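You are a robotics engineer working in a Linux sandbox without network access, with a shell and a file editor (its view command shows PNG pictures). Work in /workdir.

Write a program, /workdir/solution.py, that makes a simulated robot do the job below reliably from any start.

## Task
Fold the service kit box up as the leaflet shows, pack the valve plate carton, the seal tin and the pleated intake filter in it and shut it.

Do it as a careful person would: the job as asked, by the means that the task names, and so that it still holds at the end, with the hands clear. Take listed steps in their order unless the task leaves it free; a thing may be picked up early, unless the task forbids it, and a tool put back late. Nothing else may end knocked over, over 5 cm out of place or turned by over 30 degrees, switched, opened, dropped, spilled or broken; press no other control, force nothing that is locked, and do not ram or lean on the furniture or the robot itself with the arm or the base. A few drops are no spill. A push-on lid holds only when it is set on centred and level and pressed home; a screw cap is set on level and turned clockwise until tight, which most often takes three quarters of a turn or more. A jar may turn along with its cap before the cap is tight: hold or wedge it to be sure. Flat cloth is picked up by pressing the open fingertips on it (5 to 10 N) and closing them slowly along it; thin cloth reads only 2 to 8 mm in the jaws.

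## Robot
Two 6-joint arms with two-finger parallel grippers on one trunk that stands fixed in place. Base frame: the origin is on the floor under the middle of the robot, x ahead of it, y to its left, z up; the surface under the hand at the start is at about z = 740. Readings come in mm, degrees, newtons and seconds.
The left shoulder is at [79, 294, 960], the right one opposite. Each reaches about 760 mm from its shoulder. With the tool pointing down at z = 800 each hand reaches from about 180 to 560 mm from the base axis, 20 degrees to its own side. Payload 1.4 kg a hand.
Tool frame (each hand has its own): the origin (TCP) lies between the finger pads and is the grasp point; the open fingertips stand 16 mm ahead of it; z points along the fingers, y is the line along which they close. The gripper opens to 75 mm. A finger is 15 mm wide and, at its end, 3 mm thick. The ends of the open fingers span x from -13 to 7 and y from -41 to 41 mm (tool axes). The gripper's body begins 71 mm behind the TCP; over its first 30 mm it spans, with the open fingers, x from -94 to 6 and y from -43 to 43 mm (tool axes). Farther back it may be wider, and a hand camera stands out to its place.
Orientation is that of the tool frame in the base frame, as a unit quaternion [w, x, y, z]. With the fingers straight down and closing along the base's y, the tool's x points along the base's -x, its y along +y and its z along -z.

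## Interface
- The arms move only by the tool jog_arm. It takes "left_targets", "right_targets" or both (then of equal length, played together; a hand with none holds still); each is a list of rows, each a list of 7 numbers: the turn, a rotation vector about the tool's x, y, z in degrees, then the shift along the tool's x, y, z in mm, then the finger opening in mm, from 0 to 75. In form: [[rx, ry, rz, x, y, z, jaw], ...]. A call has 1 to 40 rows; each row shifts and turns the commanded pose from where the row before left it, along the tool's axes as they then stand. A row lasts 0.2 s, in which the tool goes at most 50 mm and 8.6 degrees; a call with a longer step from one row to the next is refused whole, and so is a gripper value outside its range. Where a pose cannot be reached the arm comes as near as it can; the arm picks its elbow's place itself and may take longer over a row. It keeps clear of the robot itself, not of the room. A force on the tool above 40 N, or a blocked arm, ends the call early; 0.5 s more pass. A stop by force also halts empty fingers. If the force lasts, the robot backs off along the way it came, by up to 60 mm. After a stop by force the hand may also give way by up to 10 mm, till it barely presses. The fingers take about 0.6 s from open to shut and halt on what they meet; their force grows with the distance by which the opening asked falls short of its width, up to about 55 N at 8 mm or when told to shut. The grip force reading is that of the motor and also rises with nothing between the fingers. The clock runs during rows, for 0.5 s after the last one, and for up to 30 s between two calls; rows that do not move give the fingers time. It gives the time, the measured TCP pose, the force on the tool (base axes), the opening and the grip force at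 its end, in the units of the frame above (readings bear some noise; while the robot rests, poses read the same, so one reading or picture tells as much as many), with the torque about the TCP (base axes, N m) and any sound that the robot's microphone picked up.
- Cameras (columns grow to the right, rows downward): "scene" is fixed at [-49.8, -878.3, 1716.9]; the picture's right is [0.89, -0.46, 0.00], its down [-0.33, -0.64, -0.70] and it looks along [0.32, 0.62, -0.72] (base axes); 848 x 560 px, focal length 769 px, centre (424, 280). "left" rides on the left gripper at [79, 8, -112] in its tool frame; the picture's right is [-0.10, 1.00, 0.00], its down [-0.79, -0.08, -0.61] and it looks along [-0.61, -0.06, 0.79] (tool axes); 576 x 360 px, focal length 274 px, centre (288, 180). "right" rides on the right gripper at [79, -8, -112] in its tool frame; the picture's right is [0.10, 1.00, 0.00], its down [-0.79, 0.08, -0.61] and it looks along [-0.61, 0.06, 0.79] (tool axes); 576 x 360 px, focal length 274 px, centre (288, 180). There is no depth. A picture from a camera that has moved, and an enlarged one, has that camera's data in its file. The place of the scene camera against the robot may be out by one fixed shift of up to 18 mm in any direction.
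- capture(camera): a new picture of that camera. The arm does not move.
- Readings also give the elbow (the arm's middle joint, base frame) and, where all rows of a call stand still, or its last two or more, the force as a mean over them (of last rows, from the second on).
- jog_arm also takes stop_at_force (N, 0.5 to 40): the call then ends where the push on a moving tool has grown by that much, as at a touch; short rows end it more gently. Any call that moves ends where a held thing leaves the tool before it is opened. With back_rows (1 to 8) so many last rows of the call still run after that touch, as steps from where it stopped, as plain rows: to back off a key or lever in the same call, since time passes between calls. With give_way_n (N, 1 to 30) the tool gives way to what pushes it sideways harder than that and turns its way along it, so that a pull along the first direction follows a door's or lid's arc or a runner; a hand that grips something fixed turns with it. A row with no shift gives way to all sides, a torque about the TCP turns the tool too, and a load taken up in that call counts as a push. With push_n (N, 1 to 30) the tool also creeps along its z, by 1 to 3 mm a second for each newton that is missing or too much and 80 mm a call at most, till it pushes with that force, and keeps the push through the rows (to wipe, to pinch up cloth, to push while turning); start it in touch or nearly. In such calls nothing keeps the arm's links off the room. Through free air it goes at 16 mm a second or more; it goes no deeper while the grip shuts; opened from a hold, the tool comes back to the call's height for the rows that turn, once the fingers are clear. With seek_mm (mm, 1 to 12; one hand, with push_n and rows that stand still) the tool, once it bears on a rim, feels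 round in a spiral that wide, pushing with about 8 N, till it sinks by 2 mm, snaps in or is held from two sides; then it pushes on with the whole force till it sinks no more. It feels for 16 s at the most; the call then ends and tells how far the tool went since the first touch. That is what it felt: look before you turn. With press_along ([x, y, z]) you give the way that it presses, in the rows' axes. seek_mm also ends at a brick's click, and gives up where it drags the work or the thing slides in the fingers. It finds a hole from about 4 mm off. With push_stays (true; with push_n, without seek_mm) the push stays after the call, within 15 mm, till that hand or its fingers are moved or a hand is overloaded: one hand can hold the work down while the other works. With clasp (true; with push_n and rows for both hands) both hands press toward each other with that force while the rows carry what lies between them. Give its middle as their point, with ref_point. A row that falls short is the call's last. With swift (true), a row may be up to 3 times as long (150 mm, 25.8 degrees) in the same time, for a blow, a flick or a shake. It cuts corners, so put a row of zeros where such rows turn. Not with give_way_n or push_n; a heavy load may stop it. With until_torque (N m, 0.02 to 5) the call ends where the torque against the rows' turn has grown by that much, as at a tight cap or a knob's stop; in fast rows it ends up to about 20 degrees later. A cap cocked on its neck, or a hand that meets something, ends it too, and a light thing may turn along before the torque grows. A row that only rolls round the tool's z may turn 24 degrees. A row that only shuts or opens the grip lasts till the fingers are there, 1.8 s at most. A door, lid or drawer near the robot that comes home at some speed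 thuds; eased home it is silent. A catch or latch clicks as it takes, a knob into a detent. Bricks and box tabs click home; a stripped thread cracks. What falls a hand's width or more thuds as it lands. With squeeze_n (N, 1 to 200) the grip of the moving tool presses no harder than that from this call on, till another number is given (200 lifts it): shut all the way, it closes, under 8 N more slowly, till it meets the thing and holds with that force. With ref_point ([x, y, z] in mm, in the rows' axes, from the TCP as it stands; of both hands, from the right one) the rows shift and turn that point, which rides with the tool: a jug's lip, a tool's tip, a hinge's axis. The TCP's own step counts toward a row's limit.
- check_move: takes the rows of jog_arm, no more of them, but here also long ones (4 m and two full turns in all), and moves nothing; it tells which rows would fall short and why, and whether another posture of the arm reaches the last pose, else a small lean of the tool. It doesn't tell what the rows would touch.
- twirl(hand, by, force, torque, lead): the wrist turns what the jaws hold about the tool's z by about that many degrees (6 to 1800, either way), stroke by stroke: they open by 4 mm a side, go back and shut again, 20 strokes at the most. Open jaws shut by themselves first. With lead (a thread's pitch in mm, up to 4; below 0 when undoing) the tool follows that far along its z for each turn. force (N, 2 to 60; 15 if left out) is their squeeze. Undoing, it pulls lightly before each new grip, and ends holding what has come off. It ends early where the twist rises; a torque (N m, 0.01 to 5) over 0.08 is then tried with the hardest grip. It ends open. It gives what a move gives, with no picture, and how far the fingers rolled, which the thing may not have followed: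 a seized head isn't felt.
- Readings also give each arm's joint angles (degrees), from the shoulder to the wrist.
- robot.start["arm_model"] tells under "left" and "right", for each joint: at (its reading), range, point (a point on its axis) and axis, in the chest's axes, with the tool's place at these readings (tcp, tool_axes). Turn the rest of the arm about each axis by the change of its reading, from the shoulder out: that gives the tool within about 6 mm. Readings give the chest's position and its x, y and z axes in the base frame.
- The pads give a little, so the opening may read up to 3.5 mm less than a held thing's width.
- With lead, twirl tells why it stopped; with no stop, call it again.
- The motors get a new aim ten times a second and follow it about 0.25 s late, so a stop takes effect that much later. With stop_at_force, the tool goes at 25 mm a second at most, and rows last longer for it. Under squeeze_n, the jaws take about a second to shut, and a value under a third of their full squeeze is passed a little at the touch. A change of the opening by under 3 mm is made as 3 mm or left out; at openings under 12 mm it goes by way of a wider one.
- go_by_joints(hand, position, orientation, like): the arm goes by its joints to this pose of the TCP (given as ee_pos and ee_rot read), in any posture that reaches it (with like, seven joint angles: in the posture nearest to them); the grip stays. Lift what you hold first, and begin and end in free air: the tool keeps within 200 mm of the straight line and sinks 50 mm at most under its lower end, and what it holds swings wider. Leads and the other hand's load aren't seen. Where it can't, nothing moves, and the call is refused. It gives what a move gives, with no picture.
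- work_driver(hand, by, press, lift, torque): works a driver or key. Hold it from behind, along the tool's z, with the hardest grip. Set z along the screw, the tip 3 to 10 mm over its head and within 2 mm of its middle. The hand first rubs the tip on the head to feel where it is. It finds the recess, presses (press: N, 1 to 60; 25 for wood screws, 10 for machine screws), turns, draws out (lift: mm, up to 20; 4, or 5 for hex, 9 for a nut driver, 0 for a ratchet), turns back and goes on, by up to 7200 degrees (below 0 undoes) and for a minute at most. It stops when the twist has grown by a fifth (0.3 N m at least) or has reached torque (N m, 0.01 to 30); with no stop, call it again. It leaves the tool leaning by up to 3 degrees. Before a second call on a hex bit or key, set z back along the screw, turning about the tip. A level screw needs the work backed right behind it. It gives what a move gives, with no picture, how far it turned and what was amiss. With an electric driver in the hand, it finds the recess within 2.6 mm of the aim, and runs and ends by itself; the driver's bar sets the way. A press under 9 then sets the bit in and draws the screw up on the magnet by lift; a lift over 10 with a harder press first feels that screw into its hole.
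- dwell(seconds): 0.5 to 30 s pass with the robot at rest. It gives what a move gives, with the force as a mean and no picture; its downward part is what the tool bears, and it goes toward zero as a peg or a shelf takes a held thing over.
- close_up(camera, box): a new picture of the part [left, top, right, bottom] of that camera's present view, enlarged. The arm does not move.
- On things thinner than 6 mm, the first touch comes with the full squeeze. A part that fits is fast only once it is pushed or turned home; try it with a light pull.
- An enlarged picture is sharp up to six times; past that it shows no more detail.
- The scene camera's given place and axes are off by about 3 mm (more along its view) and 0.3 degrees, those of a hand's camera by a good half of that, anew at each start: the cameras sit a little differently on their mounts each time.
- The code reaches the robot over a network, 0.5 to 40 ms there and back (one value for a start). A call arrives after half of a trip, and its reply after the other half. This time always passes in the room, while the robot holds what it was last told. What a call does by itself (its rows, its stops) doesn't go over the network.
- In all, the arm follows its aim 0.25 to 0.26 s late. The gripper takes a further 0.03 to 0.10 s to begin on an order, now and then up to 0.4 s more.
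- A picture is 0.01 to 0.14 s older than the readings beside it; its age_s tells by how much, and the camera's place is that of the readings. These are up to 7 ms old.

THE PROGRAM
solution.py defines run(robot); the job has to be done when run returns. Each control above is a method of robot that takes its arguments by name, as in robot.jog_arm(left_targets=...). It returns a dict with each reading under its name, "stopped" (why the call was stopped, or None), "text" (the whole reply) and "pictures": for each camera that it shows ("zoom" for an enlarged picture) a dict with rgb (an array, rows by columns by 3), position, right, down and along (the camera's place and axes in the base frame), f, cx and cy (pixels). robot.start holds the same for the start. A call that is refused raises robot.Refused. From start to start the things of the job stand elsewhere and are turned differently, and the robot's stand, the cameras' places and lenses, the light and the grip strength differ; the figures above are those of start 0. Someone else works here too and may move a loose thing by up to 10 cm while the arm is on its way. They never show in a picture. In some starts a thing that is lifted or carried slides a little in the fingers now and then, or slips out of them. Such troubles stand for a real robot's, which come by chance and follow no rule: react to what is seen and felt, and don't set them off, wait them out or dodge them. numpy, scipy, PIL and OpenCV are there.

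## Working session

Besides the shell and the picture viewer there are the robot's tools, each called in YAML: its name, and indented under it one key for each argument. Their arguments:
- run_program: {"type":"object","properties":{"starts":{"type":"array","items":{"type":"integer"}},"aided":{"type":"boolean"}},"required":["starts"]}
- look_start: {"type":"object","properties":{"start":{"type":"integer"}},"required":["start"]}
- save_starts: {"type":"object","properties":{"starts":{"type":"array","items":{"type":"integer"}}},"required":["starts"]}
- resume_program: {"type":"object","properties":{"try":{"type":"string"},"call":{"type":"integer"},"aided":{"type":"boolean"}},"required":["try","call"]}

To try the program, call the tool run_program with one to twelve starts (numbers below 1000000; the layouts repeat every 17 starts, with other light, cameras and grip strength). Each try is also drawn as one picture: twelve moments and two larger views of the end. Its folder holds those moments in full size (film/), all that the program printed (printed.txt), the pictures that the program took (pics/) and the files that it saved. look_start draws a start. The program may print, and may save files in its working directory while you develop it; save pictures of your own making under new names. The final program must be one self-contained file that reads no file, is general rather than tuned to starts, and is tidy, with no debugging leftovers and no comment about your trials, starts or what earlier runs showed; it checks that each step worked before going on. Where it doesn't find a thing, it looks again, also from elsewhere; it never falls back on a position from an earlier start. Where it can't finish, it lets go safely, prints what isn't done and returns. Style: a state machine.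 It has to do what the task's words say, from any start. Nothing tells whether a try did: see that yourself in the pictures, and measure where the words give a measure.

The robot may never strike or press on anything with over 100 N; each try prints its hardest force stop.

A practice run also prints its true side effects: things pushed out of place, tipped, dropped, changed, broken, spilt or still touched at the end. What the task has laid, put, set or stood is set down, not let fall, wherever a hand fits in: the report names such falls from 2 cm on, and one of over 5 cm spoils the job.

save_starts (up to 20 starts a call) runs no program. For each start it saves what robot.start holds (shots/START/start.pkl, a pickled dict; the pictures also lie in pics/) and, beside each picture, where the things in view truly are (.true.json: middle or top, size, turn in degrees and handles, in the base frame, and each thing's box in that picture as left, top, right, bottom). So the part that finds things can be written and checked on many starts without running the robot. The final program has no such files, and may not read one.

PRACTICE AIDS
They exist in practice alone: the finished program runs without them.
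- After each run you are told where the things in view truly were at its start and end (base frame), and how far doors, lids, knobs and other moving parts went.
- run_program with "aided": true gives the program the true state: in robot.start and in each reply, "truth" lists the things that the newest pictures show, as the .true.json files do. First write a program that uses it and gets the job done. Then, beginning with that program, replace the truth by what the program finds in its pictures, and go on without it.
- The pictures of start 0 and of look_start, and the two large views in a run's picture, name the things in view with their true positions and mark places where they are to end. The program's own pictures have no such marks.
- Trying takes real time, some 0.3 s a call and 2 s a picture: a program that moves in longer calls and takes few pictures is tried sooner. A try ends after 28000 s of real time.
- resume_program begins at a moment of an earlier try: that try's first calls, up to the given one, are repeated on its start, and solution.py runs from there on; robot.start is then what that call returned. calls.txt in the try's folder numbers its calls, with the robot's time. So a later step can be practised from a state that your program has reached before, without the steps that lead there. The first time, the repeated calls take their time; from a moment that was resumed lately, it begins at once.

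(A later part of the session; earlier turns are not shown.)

run_program:
  starts: [3,5,7,6,13,14,15,16]
  aided: true

```text
start 3: the program ran to its end; ended at 1038 s after 644 calls; force stops 1, the hardest at 40 N; side effects: none; picture: runs/098_start3/film.png
truly, at the start (base frame, mm): service kit box middle [418.0, 14.0, 741.0], turned -178.0 degrees; valve plate carton middle [608.0, -255.0, 749.0], turned -49.0 degrees; service kit box inside top [418.0, 12.0, 743.0], turned -178.0 degrees; seal tin middle [483.0, 266.0, 750.0], turned 86.0 degrees; pleated intake filter middle [422.0, 343.0, 751.0], turned 15.0 degrees; service kit box right back ear middle [311.0, -84.0, 741.0], turned to 0.0 degrees (shut 90.0, open 0.0); service kit box right front ear middle [305.0, 108.0, 741.0], turned to -0.0 degrees (shut 90.0, open 0.0); service kit box right lid wing middle [323.0, -178.0, 741.0], turned to 0.0 degrees (shut 90.0, open 0.0); service kit box right side middle [308.0, 11.0, 741.0], turned to 0.0 degrees (shut 90.0, open 0.0); service kit box inner wall middle [414.0, 164.0, 741.0], turned to 0.0 degrees (shut 90.0, open 0.0); service kit box wall top middle [415.0, 137.0, 741.0], turned to -0.0 degrees (shut 90.0, open 0.0); service kit box back wall middle [421.0, -82.0, 741.0], turned to -0.0 degrees (shut 90.0, open 0.0); service kit box front wall middle [416.0, 109.0, 741.0], turned to -0.0 degrees (shut 90.0, open 0.0); service kit box lid middle [423.0, -172.0, 741.0], turned to -0.0 degrees (shut 90.0, open 0.0); service kit box lid flap middle [426.0, -258.0, 741.0], turned to 0.0 degrees (shut 90.0, open 0.0); service kit box left front ear middle [526.0, 114.0, 741.0], turned to -0.0 degrees (shut 90.0, open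 0.0)
truly, at the end (base frame, mm): service kit box inside top [402.0, -23.0, 743.0], turned 178.0 degrees; service kit box back wall middle [400.0, -94.0, 766.0], turned to 87.6 degrees (shut 90.0, open 0.0); service kit box wall top middle [404.0, 47.0, 790.0], turned to 82.5 degrees (shut 90.0, open 0.0); service kit box lid middle [402.0, -28.0, 786.0], turned to 95.3 degrees (shut 90.0, open 0.0); service kit box right lid wing middle [323.0, -24.0, 768.0], turned to 98.9 degrees (shut 90.0, open 0.0); service kit box front wall middle [404.0, 50.0, 766.0], turned to 89.5 degrees (shut 90.0, open 0.0); service kit box right side middle [316.0, -19.0, 766.0], turned to 89.7 degrees (shut 90.0, open 0.0); service kit box inner wall middle [404.0, 43.0, 767.0], turned to 96.8 degrees (shut 90.0, open 0.0); service kit box lid flap middle [404.0, 39.0, 763.0], turned to 84.2 degrees (shut 90.0, open 0.0); service kit box left side middle [489.0, -24.0, 766.0], turned to 89.7 degrees (shut 90.0, open 0.0)
truly, parts that move: service kit box right back ear turns from 90 (shut) to 0 (open) degrees: 0 at the start, -8.2 to 155 on the way, 89.6 at the end; service kit box right front ear turns from 90 (shut) to 0 (open) degrees: -0 at the start, -8.2 to 137.5 on the way, 89.6 at the end; service kit box right lid wing turns from 90 (shut) to 0 (open) degrees: 0 at the start, 0 to 172 on the way, 98.9 at the end; service kit box right side turns from 90 (shut) to 0 (open) degrees: 0 at the start, 0 to 138.5 on the way, 89.7 at the end; service kit box inner wall turns from 90 (shut) to 0 (open) degrees: 0 at the start, 0 to 109.1 on the way, 96.8 at the end; service kit box wall top turns from 90 (shut) to 0 (open) degrees: -0 at the start, -0 to 110.7 on the way, 82.5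 at the end; service kit box back wall turns from 90 (shut) to 0 (open) degrees: -0 at the start, -2.3 to 90.5 on the way, 87.6 at the end; service kit box front wall turns from 90 (shut) to 0 (open) degrees: -0 at the start, -0 to 90.5 on the way, 89.5 at the end
move_aside carton failed: stopped in row 4 (right hand): the force on the tool passed its limit at 40 N (the readings are from after the stop); the commanded pose is now the measured one
pack filter failed: stopped in row 6 (left hand): the held thing left the tool; the commanded pose is now the measured one
pack filter failed: the filter is not where it was
end: calls 644 clock 1038.5 states 32

start 5: the program ran to its end; ended at 737 s after 442 calls; force stops 0; side effects: none; picture: runs/098_start5/film.png
truly, at the start (base frame, mm): service kit box middle [403.0, 43.0, 741.0], turned 177.0 degrees; valve plate carton middle [317.0, -491.0, 749.0], turned -99.0 degrees; service kit box inside top [403.0, 41.0, 743.0], turned 177.0 degrees; seal tin middle [386.0, 296.0, 750.0], turned 155.0 degrees; pleated intake filter middle [474.0, 399.0, 751.0], turned 150.0 degrees; service kit box right back ear middle [288.0, -46.0, 741.0], turned to 0.0 degrees (shut 90.0, open 0.0); service kit box right lid wing middle [293.0, -140.0, 741.0], turned to 0.0 degrees (shut 90.0, open 0.0); service kit box back wall middle [398.0, -53.0, 741.0], turned to -0.0 degrees (shut 90.0, open 0.0); service kit box lid middle [393.0, -143.0, 741.0], turned to -0.0 degrees (shut 90.0, open 0.0); service kit box right front ear middle [298.0, 147.0, 741.0], turned to -0.0 degrees (shut 90.0, open 0.0); service kit box inner wall middle [411.0, 193.0, 741.0], turned to 0.0 degrees (shut 90.0, open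 0.0); service kit box wall top middle [410.0, 166.0, 741.0], turned to -0.0 degrees (shut 90.0, open 0.0); service kit box right side middle [293.0, 49.0, 741.0], turned to 0.0 degrees (shut 90.0, open 0.0); service kit box front wall middle [408.0, 139.0, 741.0], turned to -0.0 degrees (shut 90.0, open 0.0); service kit box lid flap middle [388.0, -229.0, 741.0], turned to 0.0 degrees (shut 90.0, open 0.0); service kit box left lid wing middle [493.0, -151.0, 741.0], turned to 0.0 degrees (shut 90.0, open 0.0)
truly, at the end (base frame, mm): service kit box middle [382.0, -5.0, 742.0], turned -178.0 degrees; valve plate carton middle [317.0, -491.0, 749.0], turned -99.0 degrees; service kit box inside top [382.0, -6.0, 743.0], turned -178.0 degrees; seal tin middle [386.0, 296.0, 750.0], turned 155.0 degrees; pleated intake filter middle [474.0, 399.0, 751.0], turned 150.0 degrees; service kit box lid flap middle [394.0, -277.0, 742.0], turned to 0.2 degrees (shut 90.0, open 0.0); service kit box right lid wing middle [290.0, -198.0, 742.0], turned to 0.4 degrees (shut 90.0, open 0.0); service kit box lid middle [390.0, -191.0, 742.0], turned to 0.1 degrees (shut 90.0, open 0.0); service kit box left lid wing middle [490.0, -190.0, 742.0], turned to 0.3 degrees (shut 90.0, open 0.0); service kit box inner wall middle [377.0, 122.0, 780.0], turned to 1.4 degrees (shut 90.0, open 0.0); service kit box right back ear middle [322.0, -76.0, 769.0], turned to 89.7 degrees (shut 90.0, open 0.0); service kit box back wall middle [386.0, -100.0, 742.0], turned to -0.1 degrees (shut 90.0, open 0.0); service kit box wall top middle [377.0, 115.0, 754.0], turned to 61.7 degrees (shut 90.0, open 0.0); service kit box right front ear middle [318.0, 67.0, 769.0], turned to 78.9 degrees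 (shut 90.0, open 0.0); service kit box left back ear middle [449.0, -71.0, 769.0], turned to 88.3 degrees (shut 90.0, open 0.0); service kit box front wall middle [378.0, 91.0, 746.0], turned to 11.2 degrees (shut 90.0, open 0.0)
truly, parts that move: service kit box right back ear turns from 90 (shut) to 0 (open) degrees: 0 at the start, -6.5 to 155.1 on the way, 89.7 at the end; service kit box right lid wing turns from 90 (shut) to 0 (open) degrees: 0 at the start, 0 to 0.4 on the way, 0.4 at the end; service kit box back wall turns from 90 (shut) to 0 (open) degrees: -0 at the start, -0.9 to 0.6 on the way, -0.1 at the end; service kit box lid turns from 90 (shut) to 0 (open) degrees: -0 at the start, -0.3 to 0.7 on the way, 0.1 at the end; service kit box right front ear turns from 90 (shut) to 0 (open) degrees: -0 at the start, -6.5 to 137.7 on the way, 78.9 at the end; service kit box inner wall turns from 90 (shut) to 0 (open) degrees: 0 at the start, 0 to 12.6 on the way, 1.4 at the end; service kit box wall top turns from 90 (shut) to 0 (open) degrees: -0 at the start, -0 to 109.7 on the way, 61.7 at the end; service kit box right side turns from 90 (shut) to 0 (open) degrees: 0 at the start, 0 to 137.7 on the way, 82 at the end
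hook failed: stopped in row 1 (left hand): the arm was blocked; the commanded pose is now the measured one
hook failed: stopped in row 1 (left hand): the arm was blocked; the commanded pose is now the measured one
hook failed: stopped in row 1 (left hand): the arm was blocked; the commanded pose is now the measured one
hook failed: stopped in row 1 (left hand): the arm was blocked; the commanded pose is now the measured one
hook failed: stopped in row 1 (left hand): the arm was blocked; the commanded pose is now the measured one
hook failed: stopped in row 1 (left hand): the arm was blocked; the commanded pose is now the measured one
end: calls 442 clock 736.8 states 20

start 7: the program ran to its end; ended at 1026 s after 626 calls; force stops 1, the hardest at 40 N; side effects: none; picture: runs/098_start7/film.png
truly, at the start (base frame, mm): service kit box middle [354.0, -6.0, 741.0], turned 158.0 degrees; valve plate carton middle [268.0, -383.0, 749.0], turned -140.0 degrees; service kit box inside top [354.0, -8.0, 743.0], turned 158.0 degrees; seal tin middle [272.0, 253.0, 750.0], turned 45.0 degrees; pleated intake filter middle [493.0, 283.0, 751.0], turned -54.0 degrees; service kit box right front ear middle [289.0, 126.0, 741.0], turned to -0.0 degrees (shut 90.0, open 0.0); service kit box right back ear middle [216.0, -52.0, 741.0], turned to 0.0 degrees (shut 90.0, open 0.0); service kit box back wall middle [318.0, -94.0, 741.0], turned to -0.0 degrees (shut 90.0, open 0.0); service kit box right lid wing middle [189.0, -143.0, 741.0], turned to 0.0 degrees (shut 90.0, open 0.0); service kit box front wall middle [391.0, 82.0, 741.0], turned to -0.0 degrees (shut 90.0, open 0.0); service kit box wall top middle [401.0, 108.0, 741.0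], turned to -0.0 degrees (shut 90.0, open 0.0); service kit box right side middle [252.0, 36.0, 741.0], turned to 0.0 degrees (shut 90.0, open 0.0); service kit box lid middle [283.0, -178.0, 741.0], turned to -0.0 degrees (shut 90.0, open 0.0); service kit box inner wall middle [412.0, 133.0, 741.0], turned to 0.0 degrees (shut 90.0, open 0.0); service kit box left back ear middle [420.0, -136.0, 741.0], turned to 0.0 degrees (shut 90.0, open 0.0); service kit box lid flap middle [250.0, -258.0, 741.0], turned to 0.0 degrees (shut 90.0, open 0.0)
truly, at the end (base frame, mm): service kit box right back ear middle [329.0, -94.0, 766.0], turned to 89.6 degrees (shut 90.0, open 0.0); service kit box back wall middle [389.0, -99.0, 766.0], turned to 87.6 degrees (shut 90.0, open 0.0); service kit box wall top middle [392.0, 42.0, 790.0], turned to 85.2 degrees (shut 90.0, open 0.0); service kit box right lid wing middle [311.0, -30.0, 768.0], turned to 100.1 degrees (shut 90.0, open 0.0); service kit box lid middle [390.0, -34.0, 786.0], turned to 95.2 degrees (shut 90.0, open 0.0); service kit box right side middle [304.0, -25.0, 766.0], turned to 89.7 degrees (shut 90.0, open 0.0); service kit box front wall middle [392.0, 45.0, 766.0], turned to 89.4 degrees (shut 90.0, open 0.0); service kit box inner wall middle [391.0, 38.0, 766.0], turned to 94.2 degrees (shut 90.0, open 0.0); service kit box lid flap middle [391.0, 34.0, 763.0], turned to 84.1 degrees (shut 90.0, open 0.0); service kit box left side middle [477.0, -28.0, 766.0], turned to 89.7 degrees (shut 90.0, open 0.0)
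truly, parts that move: service kit box right front ear turns from 90 (shut) to 0 (open) degrees: -0 at the start, -7 to 137.8 on the way, 90.1 at the end; service kit box right back ear turns from 90 (shut) to 0 (open) degrees: 0 at the start, -7 to 154.9 on the way, 89.6 at the end; service kit box back wall turns from 90 (shut) to 0 (open) degrees: -0 at the start, -0.9 to 90.5 on the way, 87.6 at the end; service kit box right lid wing turns from 90 (shut) to 0 (open) degrees: 0 at the start, 0 to 172 on the way, 100.1 at the end; service kit box front wall turns from 90 (shut) to 0 (open) degrees: -0 at the start, -0.1 to 90.5 on the way, 89.4 at the end; service kit box wall top turns from 90 (shut) to 0 (open) degrees: -0 at the start, -0 to 113.5 on the way, 85.2 at the end; service kit box right side turns from 90 (shut) to 0 (open) degrees: 0 at the start, 0 to 137.9 on the way, 89.7 at the end; service kit box lid turns from 90 (shut) to 0 (open) degrees: -0 at the start, -0.5 to 95.2 on the way, 95.2 at the end
hook failed: stopped in row 1 (left hand): the arm was blocked; the commanded pose is now the measured one
hook failed: stopped in row 1 (left hand): the arm was blocked; the commanded pose is now the measured one
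end: calls 626 clock 1025.6 states 30

start 6: the program ran to its end; ended at 871 s after 521 calls; force stops 0; side effects: none; picture: runs/098_start6/film.png
truly, at the start (base frame, mm): service kit box middle [384.0, -87.0, 741.0], turned 168.0 degrees; valve plate carton middle [414.0, -471.0, 749.0], turned 103.0 degrees; service kit box inside top [383.0, -89.0, 743.0], turned 168.0 degrees; seal tin middle [338.0, 272.0, 750.0], turned 96.0 degrees; pleated intake filter middle [457.0, 211.0, 751.0], turned 125.0 degrees; service kit box lid middle [345.0, -270.0, 741.0], turned to 0.0 degrees (shut 90.0, open 0.0); service kit box back wall middle [364.0, -181.0, 741.0], turned to -0.0 degrees (shut 90.0, open 0.0); service kit box right front ear middle [295.0, 31.0, 741.0], turned to -0.0 degrees (shut 90.0, open 0.0); service kit box right lid wing middle [247.0, -252.0, 741.0], turned to 0.0 degrees (shut 90.0, open 0.0); service kit box right back ear middle [256.0, -158.0, 741.0], turned to 0.0 degrees (shut 90.0, open 0.0); service kit box inner wall middle [414.0, 60.0, 741.0], turned to 0.0 degrees (shut 90.0, open 0.0); service kit box wall top middle [409.0, 33.0, 741.0], turned to -0.0 degrees (shut 90.0, open 0.0); service kit box lid flap middle [328.0, -354.0, 741.0], turned to 0.0 degrees (shut 90.0, open 0.0); service kit box left lid wing middle [443.0, -293.0, 741.0], turned to 0.0 degrees (shut 90.0, open 0.0); service kit box front wall middle [403.0, 7.0, 741.0], turned to -0.0 degrees (shut 90.0, open 0.0); service kit box left back ear middle [472.0, -203.0, 741.0], turned to 0.0 degrees (shut 90.0, open 0.0)
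truly, at the end (base frame, mm): service kit box right back ear middle [342.0, -96.0, 766.0], turned to 89.5 degrees (shut 90.0, open 0.0); service kit box back wall middle [402.0, -102.0, 766.0], turned to 88.1 degrees (shut 90.0, open 0.0); service kit box wall top middle [407.0, 39.0, 790.0], turned to 84.6 degrees (shut 90.0, open 0.0); service kit box right lid wing middle [325.0, -31.0, 768.0], turned to 98.9 degrees (shut 90.0, open 0.0); service kit box front wall middle [407.0, 42.0, 766.0], turned to 89.4 degrees (shut 90.0, open 0.0); service kit box lid middle [404.0, -36.0, 786.0], turned to 94.7 degrees (shut 90.0, open 0.0); service kit box right side middle [318.0, -26.0, 766.0], turned to 89.7 degrees (shut 90.0, open 0.0); service kit box inner wall middle [407.0, 35.0, 767.0], turned to 94.8 degrees (shut 90.0, open 0.0); service kit box lid flap middle [406.0, 31.0, 763.0], turned to 84.7 degrees (shut 90.0, open 0.0); service kit box left side middle [491.0, -32.0, 766.0], turned to 89.7 degrees (shut 90.0, open 0.0)
truly, parts that move: service kit box lid turns from 90 (shut) to 0 (open) degrees: 0 at the start, -0.5 to 94.7 on the way, 94.7 at the end; service kit box back wall turns from 90 (shut) to 0 (open) degrees: -0 at the start, -1 to 90.5 on the way, 88.1 at the end; service kit box right front ear turns from 90 (shut) to 0 (open) degrees: -0 at the start, -8.4 to 137.4 on the way, 89.6 at the end; service kit box right lid wing turns from 90 (shut) to 0 (open) degrees: 0 at the start, 0 to 172 on the way, 98.9 at the end; service kit box right back ear turns from 90 (shut) to 0 (open) degrees: 0 at the start, -8.4 to 155.4 on the way, 89.5 at the end; service kit box inner wall turns from 90 (shut) to 0 (open) degrees: 0 at the start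, 0 to 109.9 on the way, 94.8 at the end; service kit box wall top turns from 90 (shut) to 0 (open) degrees: -0 at the start, -0 to 110.1 on the way, 84.6 at the end; service kit box lid flap turns from 90 (shut) to 0 (open) degrees: 0 at the start, 0 to 106.7 on the way, 84.7 at the end
end: calls 521 clock 871.4 states 27

start 13: the program ran to its end; ended at 1010 s after 619 calls; force stops 1, the hardest at 40 N; side effects: none; picture: runs/098_start13/film.png
truly, at the start (base frame, mm): service kit box middle [315.0, -67.0, 741.0], turned -6.0 degrees; valve plate carton middle [510.0, -363.0, 749.0], turned -6.0 degrees; service kit box inside top [315.0, -66.0, 743.0], turned -6.0 degrees; seal tin middle [539.0, 183.0, 750.0], turned -40.0 degrees; pleated intake filter middle [357.0, 286.0, 751.0], turned 142.0 degrees; service kit box lid middle [336.0, 118.0, 741.0], turned to 0.0 degrees (shut 90.0, open 0.0); service kit box front wall middle [305.0, -163.0, 741.0], turned to -0.0 degrees (shut 90.0, open 0.0); service kit box right front ear middle [414.0, -176.0, 741.0], turned to -0.0 degrees (shut 90.0, open 0.0); service kit box wall top middle [302.0, -190.0, 741.0], turned to -0.0 degrees (shut 90.0, open 0.0); service kit box back wall middle [326.0, 28.0, 741.0], turned to -0.0 degrees (shut 90.0, open 0.0); service kit box inner wall middle [299.0, -217.0, 741.0], turned to 0.0 degrees (shut 90.0, open 0.0); service kit box left lid wing middle [236.0, 132.0, 741.0], turned to 0.0 degrees (shut 90.0, open 0.0); service kit box right side middle [425.0, -79.0, 741.0], turned to 0.0 degrees (shut 90.0, open 0.0); service kit box lid flap middle [345.0, 203.0, 741.0], turned to 0.0 degrees (shut 90.0, open 0.0); service kit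 box right lid wing middle [435.0, 110.0, 741.0], turned to 0.0 degrees (shut 90.0, open 0.0); service kit box left back ear middle [216.0, 39.0, 741.0], turned to 0.0 degrees (shut 90.0, open 0.0)
truly, at the end (base frame, mm): service kit box middle [355.0, 136.0, 741.0], turned -9.0 degrees; valve plate carton middle [321.0, 137.0, 752.0], turned 82.0 degrees; service kit box inside top [355.0, 137.0, 743.0], turned -9.0 degrees; seal tin middle [533.0, 334.0, 750.0], turned -40.0 degrees; pleated intake filter middle [353.0, 391.0, 751.0], turned 76.0 degrees; service kit box lid flap middle [391.0, 362.0, 849.0], turned to 63.2 degrees (shut 90.0, open 0.0); service kit box left lid wing middle [303.0, 311.0, 814.0], turned to 100.9 degrees (shut 90.0, open 0.0); service kit box lid middle [382.0, 305.0, 797.0], turned to -0.4 degrees (shut 90.0, open 0.0); service kit box right lid wing middle [459.0, 287.0, 815.0], turned to 98.2 degrees (shut 90.0, open 0.0); service kit box left back ear middle [306.0, 213.0, 766.0], turned to 88.8 degrees (shut 90.0, open 0.0); service kit box back wall middle [369.0, 227.0, 753.0], turned to 29.4 degrees (shut 90.0, open 0.0); service kit box right back ear middle [425.0, 194.0, 766.0], turned to 88.8 degrees (shut 90.0, open 0.0); service kit box left side middle [269.0, 149.0, 766.0], turned to 89.0 degrees (shut 90.0, open 0.0); service kit box right side middle [441.0, 122.0, 766.0], turned to 89.0 degrees (shut 90.0, open 0.0); service kit box wall top middle [344.0, 68.0, 790.0], turned to 83.0 degrees (shut 90.0, open 0.0); service kit box inner wall middle [345.0, 72.0, 767.0], turned to 96.1 degrees (shut 90.0, open 0.0)
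truly, parts that move: service kit box lid turns from 90 (shut) to 0 (open) degrees: 0 at the start, -0.6 to 0.7 on the way, -0.4 at the end; service kit box front wall turns from 90 (shut) to 0 (open) degrees: -0 at the start, -0 to 91.2 on the way, 89.4 at the end; service kit box right front ear turns from 90 (shut) to 0 (open) degrees: -0 at the start, -2.2 to 136.8 on the way, 89.6 at the end; service kit box wall top turns from 90 (shut) to 0 (open) degrees: -0 at the start, -0 to 110.8 on the way, 83 at the end; service kit box back wall turns from 90 (shut) to 0 (open) degrees: -0 at the start, -1 to 68.2 on the way, 29.4 at the end; service kit box inner wall turns from 90 (shut) to 0 (open) degrees: 0 at the start, 0 to 107 on the way, 96.1 at the end; service kit box left lid wing turns from 90 (shut) to 0 (open) degrees: 0 at the start, 0 to 172 on the way, 100.9 at the end; service kit box right side turns from 90 (shut) to 0 (open) degrees: 0 at the start, 0 to 135.5 on the way, 89 at the end
pack carton failed: the box has moved
pack tin failed: the tin is not where it was
pack tin failed: the tin is not where it was
pack tin failed: the tin is not where it was
pack tin failed: the tin is not where it was
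pack tin failed: the tin is not where it was
end: calls 619 clock 1010.2 states 31

start 14: the program ran to its end; ended at 919 s after 549 calls; force stops 0; side effects: none; picture: runs/098_start14/film.png
truly, at the start (base frame, mm): service kit box middle [420.0, -27.0, 741.0], turned -153.0 degrees; valve plate carton middle [523.0, -523.0, 749.0], turned -40.0 degrees; service kit box inside top [421.0, -28.0, 743.0], turned -153.0 degrees; seal tin middle [357.0, 250.0, 750.0], turned -17.0 degrees; pleated intake filter middle [434.0, 339.0, 751.0], turned 108.0 degrees; service kit box right side middle [321.0, -76.0, 741.0], turned to 0.0 degrees (shut 90.0, open 0.0); service kit box right back ear middle [364.0, -161.0, 741.0], turned to 0.0 degrees (shut 90.0, open 0.0); service kit box right front ear middle [278.0, 11.0, 741.0], turned to -0.0 degrees (shut 90.0, open 0.0); service kit box inner wall middle [353.0, 108.0, 741.0], turned to 0.0 degrees (shut 90.0, open 0.0); service kit box right lid wing middle [415.0, -241.0, 741.0], turned to 0.0 degrees (shut 90.0, open 0.0); service kit box wall top middle [365.0, 84.0, 741.0], turned to -0.0 degrees (shut 90.0, open 0.0); service kit box back wall middle [463.0, -112.0, 741.0], turned to -0.0 degrees (shut 90.0, open 0.0); service kit box front wall middle [377.0, 59.0, 741.0], turned to -0.0 degrees (shut 90.0, open 0.0); service kit box lid middle [503.0, -193.0, 741.0], turned to -0.0 degrees (shut 90.0, open 0.0); service kit box left front ear middle [475.0, 110.0, 741.0], turned to -0.0 degrees (shut 90.0, open 0.0); service kit box left side middle [519.0, 23.0, 741.0], turned to 0.0 degrees (shut 90.0, open 0.0)
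truly, at the end (base frame, mm): service kit box back wall middle [400.0, -92.0, 766.0], turned to 89.8 degrees (shut 90.0, open 0.0); service kit box wall top middle [401.0, 48.0, 790.0], turned to 82.2 degrees (shut 90.0, open 0.0); service kit box right lid wing middle [321.0, -23.0, 768.0], turned to 97.6 degrees (shut 90.0, open 0.0); service kit box front wall middle [401.0, 51.0, 766.0], turned to 89.5 degrees (shut 90.0, open 0.0); service kit box lid middle [400.0, -26.0, 786.0], turned to 93.1 degrees (shut 90.0, open 0.0); service kit box right side middle [314.0, -20.0, 766.0], turned to 89.5 degrees (shut 90.0, open 0.0); service kit box inner wall middle [401.0, 44.0, 767.0], turned to 96.8 degrees (shut 90.0, open 0.0); service kit box lid flap middle [401.0, 40.0, 763.0], turned to 87.1 degrees (shut 90.0, open 0.0); service kit box left side middle [487.0, -22.0, 766.0], turned to 89.5 degrees (shut 90.0, open 0.0)
truly, parts that move: service kit box right side turns from 90 (shut) to 0 (open) degrees: 0 at the start, 0 to 138.6 on the way, 89.5 at the end; service kit box right back ear turns from 90 (shut) to 0 (open) degrees: 0 at the start, -8.4 to 155.1 on the way, 89.7 at the end; service kit box right front ear turns from 90 (shut) to 0 (open) degrees: -0 at the start, -8.4 to 138.2 on the way, 89.6 at the end; service kit box inner wall turns from 90 (shut) to 0 (open) degrees: 0 at the start, 0 to 109.9 on the way, 96.8 at the end; service kit box right lid wing turns from 90 (shut) to 0 (open) degrees: 0 at the start, 0 to 170.8 on the way, 97.6 at the end; service kit box wall top turns from 90 (shut) to 0 (open) degrees: -0 at the start, -0 to 112.8 on the way, 82.2 at the end; service kit box back wall turns from 90 (shut) to 0 (open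) degrees: -0 at the start, -1.7 to 90.6 on the way, 89.8 at the end; service kit box front wall turns from 90 (shut) to 0 (open) degrees: -0 at the start, -0 to 90.5 on the way, 89.5 at the end
end: calls 549 clock 918.7 states 27

start 15: the program ran to its end; ended at 105 s after 73 calls; force stops 0; side effects: kit box is still touched; picture: runs/098_start15/film.png
truly, at the start (base frame, mm): service kit box middle [455.0, 34.0, 741.0], turned 154.0 degrees; valve plate carton middle [340.0, -411.0, 749.0], turned -173.0 degrees; service kit box inside top [454.0, 33.0, 743.0], turned 154.0 degrees; seal tin middle [300.0, 337.0, 750.0], turned -147.0 degrees; pleated intake filter middle [535.0, 376.0, 751.0], turned -46.0 degrees; service kit box right lid wing middle [283.0, -93.0, 741.0], turned to 0.0 degrees (shut 90.0, open 0.0); service kit box right back ear middle [314.0, -4.0, 741.0], turned to 0.0 degrees (shut 90.0, open 0.0); service kit box lid middle [375.0, -134.0, 741.0], turned to 0.0 degrees (shut 90.0, open 0.0); service kit box back wall middle [414.0, -52.0, 741.0], turned to -0.0 degrees (shut 90.0, open 0.0); service kit box lid flap middle [337.0, -211.0, 741.0], turned to 0.0 degrees (shut 90.0, open 0.0); service kit box right side middle [355.0, 82.0, 741.0], turned to 0.0 degrees (shut 90.0, open 0.0); service kit box right front ear middle [398.0, 170.0, 741.0], turned to -0.0 degrees (shut 90.0, open 0.0); service kit box left lid wing middle [464.0, -180.0, 741.0], turned to 0.0 degrees (shut 90.0, open 0.0); service kit box left back ear middle [514.0, -99.0, 741.0], turned to 0.0 degrees (shut 90.0, open 0.0); service kit box wall top middle [509.0, 145.0, 741.0], turned to -0.0 degrees (shut 90.0, open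 0.0); service kit box front wall middle [497.0, 121.0, 741.0], turned to -0.0 degrees (shut 90.0, open 0.0)
truly, at the end (base frame, mm): service kit box middle [455.0, 35.0, 741.0], turned 154.0 degrees; valve plate carton middle [340.0, -411.0, 749.0], turned -173.0 degrees; service kit box inside top [454.0, 34.0, 743.0], turned 154.0 degrees; pleated intake filter middle [535.0, 376.0, 751.0], turned -46.0 degrees; service kit box front wall middle [496.0, 122.0, 741.0], turned to 0.0 degrees (shut 90.0, open 0.0); service kit box right side middle [356.0, 83.0, 747.0], turned to 12.5 degrees (shut 90.0, open 0.0); service kit box wall top middle [508.0, 146.0, 742.0], turned to 0.0 degrees (shut 90.0, open 0.0); service kit box back wall middle [413.0, -51.0, 742.0], turned to 0.1 degrees (shut 90.0, open 0.0); service kit box right front ear middle [398.0, 171.0, 747.0], turned to -0.0 degrees (shut 90.0, open 0.0); service kit box left side middle [555.0, -13.0, 742.0], turned to 0.0 degrees (shut 90.0, open 0.0); service kit box inner wall middle [520.0, 171.0, 742.0], turned to 0.0 degrees (shut 90.0, open 0.0); service kit box left front ear middle [597.0, 75.0, 742.0], turned to 0.0 degrees (shut 90.0, open 0.0); service kit box right back ear middle [315.0, -3.0, 747.0], turned to 0.1 degrees (shut 90.0, open 0.0); service kit box left back ear middle [513.0, -98.0, 742.0], turned to 0.3 degrees (shut 90.0, open 0.0); service kit box lid middle [374.0, -133.0, 742.0], turned to -0.1 degrees (shut 90.0, open 0.0); service kit box right lid wing middle [283.0, -92.0, 742.0], turned to -0.0 degrees (shut 90.0, open 0.0)
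truly, parts that move: service kit box right lid wing turns from 90 (shut) to 0 (open) degrees: 0 at the start, 0 to 0 on the way, -0 at the end; service kit box right back ear turns from 90 (shut) to 0 (open) degrees: 0 at the start, 0 to 0.1 on the way, 0.1 at the end; service kit box lid turns from 90 (shut) to 0 (open) degrees: 0 at the start, -0.2 to 0 on the way, -0.1 at the end; service kit box back wall turns from 90 (shut) to 0 (open) degrees: -0 at the start, -0 to 0.3 on the way, 0.1 at the end; service kit box lid flap turns from 90 (shut) to 0 (open) degrees: 0 at the start, 0 to 0 on the way, 0 at the end; service kit box right side turns from 90 (shut) to 0 (open) degrees: 0 at the start, 0 to 34.2 on the way, 12.5 at the end; service kit box right front ear turns from 90 (shut) to 0 (open) degrees: -0 at the start, -0 to -0 on the way, -0 at the end; service kit box left lid wing turns from 90 (shut) to 0 (open) degrees: 0 at the start, 0 to 0 on the way, 0 at the end
fold side+ right failed: the left hand cannot reach [464.  53. 748.]
fold side+ right failed: the left hand cannot reach [471.  49. 782.]
fold side+ right failed: the left hand cannot reach [471.  49. 782.]
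fold side+ right failed: the left hand cannot reach [471.  49. 782.]
fold side+ right failed: the left hand cannot reach [471.  49. 782.]
fold side+ right failed: the left hand cannot reach [471.  49. 782.]
end: calls 73 clock 104.6 states 9

start 16: the program ran to its end; ended at 921 s after 554 calls; force stops 1, the hardest at 40 N; side effects: kit seals was dropped, not set down; seal tin was let fall 15 cm into its place; picture: runs/098_start16/film.png
truly, at the start (base frame, mm): service kit box middle [459.0, -34.0, 741.0], turned -178.0 degrees; valve plate carton middle [540.0, -422.0, 749.0], turned 66.0 degrees; service kit box inside top [459.0, -36.0, 743.0], turned -178.0 degrees; seal tin middle [525.0, 221.0, 750.0], turned 13.0 degrees; pleated intake filter middle [608.0, 147.0, 751.0], turned 64.0 degrees; service kit box right front ear middle [344.0, 58.0, 741.0], turned to -0.0 degrees (shut 90.0, open 0.0); service kit box inner wall middle [452.0, 116.0, 741.0], turned to 0.0 degrees (shut 90.0, open 0.0); service kit box right back ear middle [353.0, -134.0, 741.0], turned to 0.0 degrees (shut 90.0, open 0.0); service kit box wall top middle [454.0, 89.0, 741.0], turned to -0.0 degrees (shut 90.0, open 0.0); service kit box front wall middle [455.0, 62.0, 741.0], turned to -0.0 degrees (shut 90.0, open 0.0); service kit box right side middle [348.0, -39.0, 741.0], turned to 0.0 degrees (shut 90.0, open 0.0); service kit box right lid wing middle [367.0, -227.0, 741.0], turned to 0.0 degrees (shut 90.0, open 0.0); service kit box back wall middle [463.0, -130.0, 741.0], turned to -0.0 degrees (shut 90.0, open 0.0); service kit box lid middle [467.0, -220.0, 741.0], turned to -0.0 degrees (shut 90.0, open 0.0); service kit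 box left front ear middle [565.0, 68.0, 741.0], turned to -0.0 degrees (shut 90.0, open 0.0); service kit box lid flap middle [471.0, -306.0, 741.0], turned to 0.0 degrees (shut 90.0, open 0.0)
truly, at the end (base frame, mm): service kit box middle [389.0, -30.0, 741.0], turned 177.0 degrees; valve plate carton middle [358.0, -3.0, 776.0], turned 87.0 degrees; service kit box inside top [389.0, -32.0, 743.0], turned 177.0 degrees; seal tin middle [434.0, -71.0, 753.0], turned -81.0 degrees; pleated intake filter middle [519.0, 315.0, 751.0], turned 3.0 degrees; service kit box left back ear middle [446.0, -102.0, 766.0], turned to 88.6 degrees (shut 90.0, open 0.0); service kit box left side middle [476.0, -34.0, 766.0], turned to 89.5 degrees (shut 90.0, open 0.0); service kit box wall top middle [392.0, 38.0, 790.0], turned to 81.2 degrees (shut 90.0, open 0.0); service kit box back wall middle [385.0, -123.0, 753.0], turned to 27.6 degrees (shut 90.0, open 0.0); service kit box left lid wing middle [460.0, -202.0, 811.0], turned to 99.3 degrees (shut 90.0, open 0.0); service kit box inner wall middle [392.0, 35.0, 767.0], turned to 97.8 degrees (shut 90.0, open 0.0); service kit box lid flap middle [379.0, -263.0, 844.0], turned to 60.3 degrees (shut 90.0, open 0.0); service kit box front wall middle [392.0, 42.0, 766.0], turned to 89.5 degrees (shut 90.0, open 0.0); service kit box right back ear middle [326.0, -96.0, 766.0], turned to 89.0 degrees (shut 90.0, open 0.0); service kit box lid middle [381.0, -203.0, 794.0], turned to -0.5 degrees (shut 90.0, open 0.0); service kit box right side middle [302.0, -26.0, 766.0], turned to 89.0 degrees (shut 90.0, open 0.0)
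truly, parts that move: service kit box right front ear turns from 90 (shut) to 0 (open) degrees: -0 at the start, -11.8 to 137.9 on the way, 89.6 at the end; service kit box inner wall turns from 90 (shut) to 0 (open) degrees: 0 at the start, 0 to 110.9 on the way, 97.8 at the end; service kit box right back ear turns from 90 (shut) to 0 (open) degrees: 0 at the start, -11.7 to 155.2 on the way, 89 at the end; service kit box wall top turns from 90 (shut) to 0 (open) degrees: -0 at the start, -0 to 109.6 on the way, 81.2 at the end; service kit box front wall turns from 90 (shut) to 0 (open) degrees: -0 at the start, -0 to 90.5 on the way, 89.5 at the end; service kit box right side turns from 90 (shut) to 0 (open) degrees: 0 at the start, 0 to 140.2 on the way, 89 at the end; service kit box right lid wing turns from 90 (shut) to 0 (open) degrees: 0 at the start, 0 to 172 on the way, 101 at the end; service kit box back wall turns from 90 (shut) to 0 (open) degrees: -0 at the start, -2.1 to 67.5 on the way, 27.6 at the end
pack tin failed: the left hand cannot reach [428. -54. 920.]
pack tin failed: the left hand cannot reach [436. -56. 896.]
pack tin failed: the left hand cannot reach [451. -42. 914.]
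pack tin failed: the left hand cannot reach [451. -42. 914.]
pack tin failed: the left hand cannot reach [451. -42. 914.]
pack tin failed: the left hand cannot reach [451. -42. 914.]
end: calls 554 clock 920.6 states 32
```

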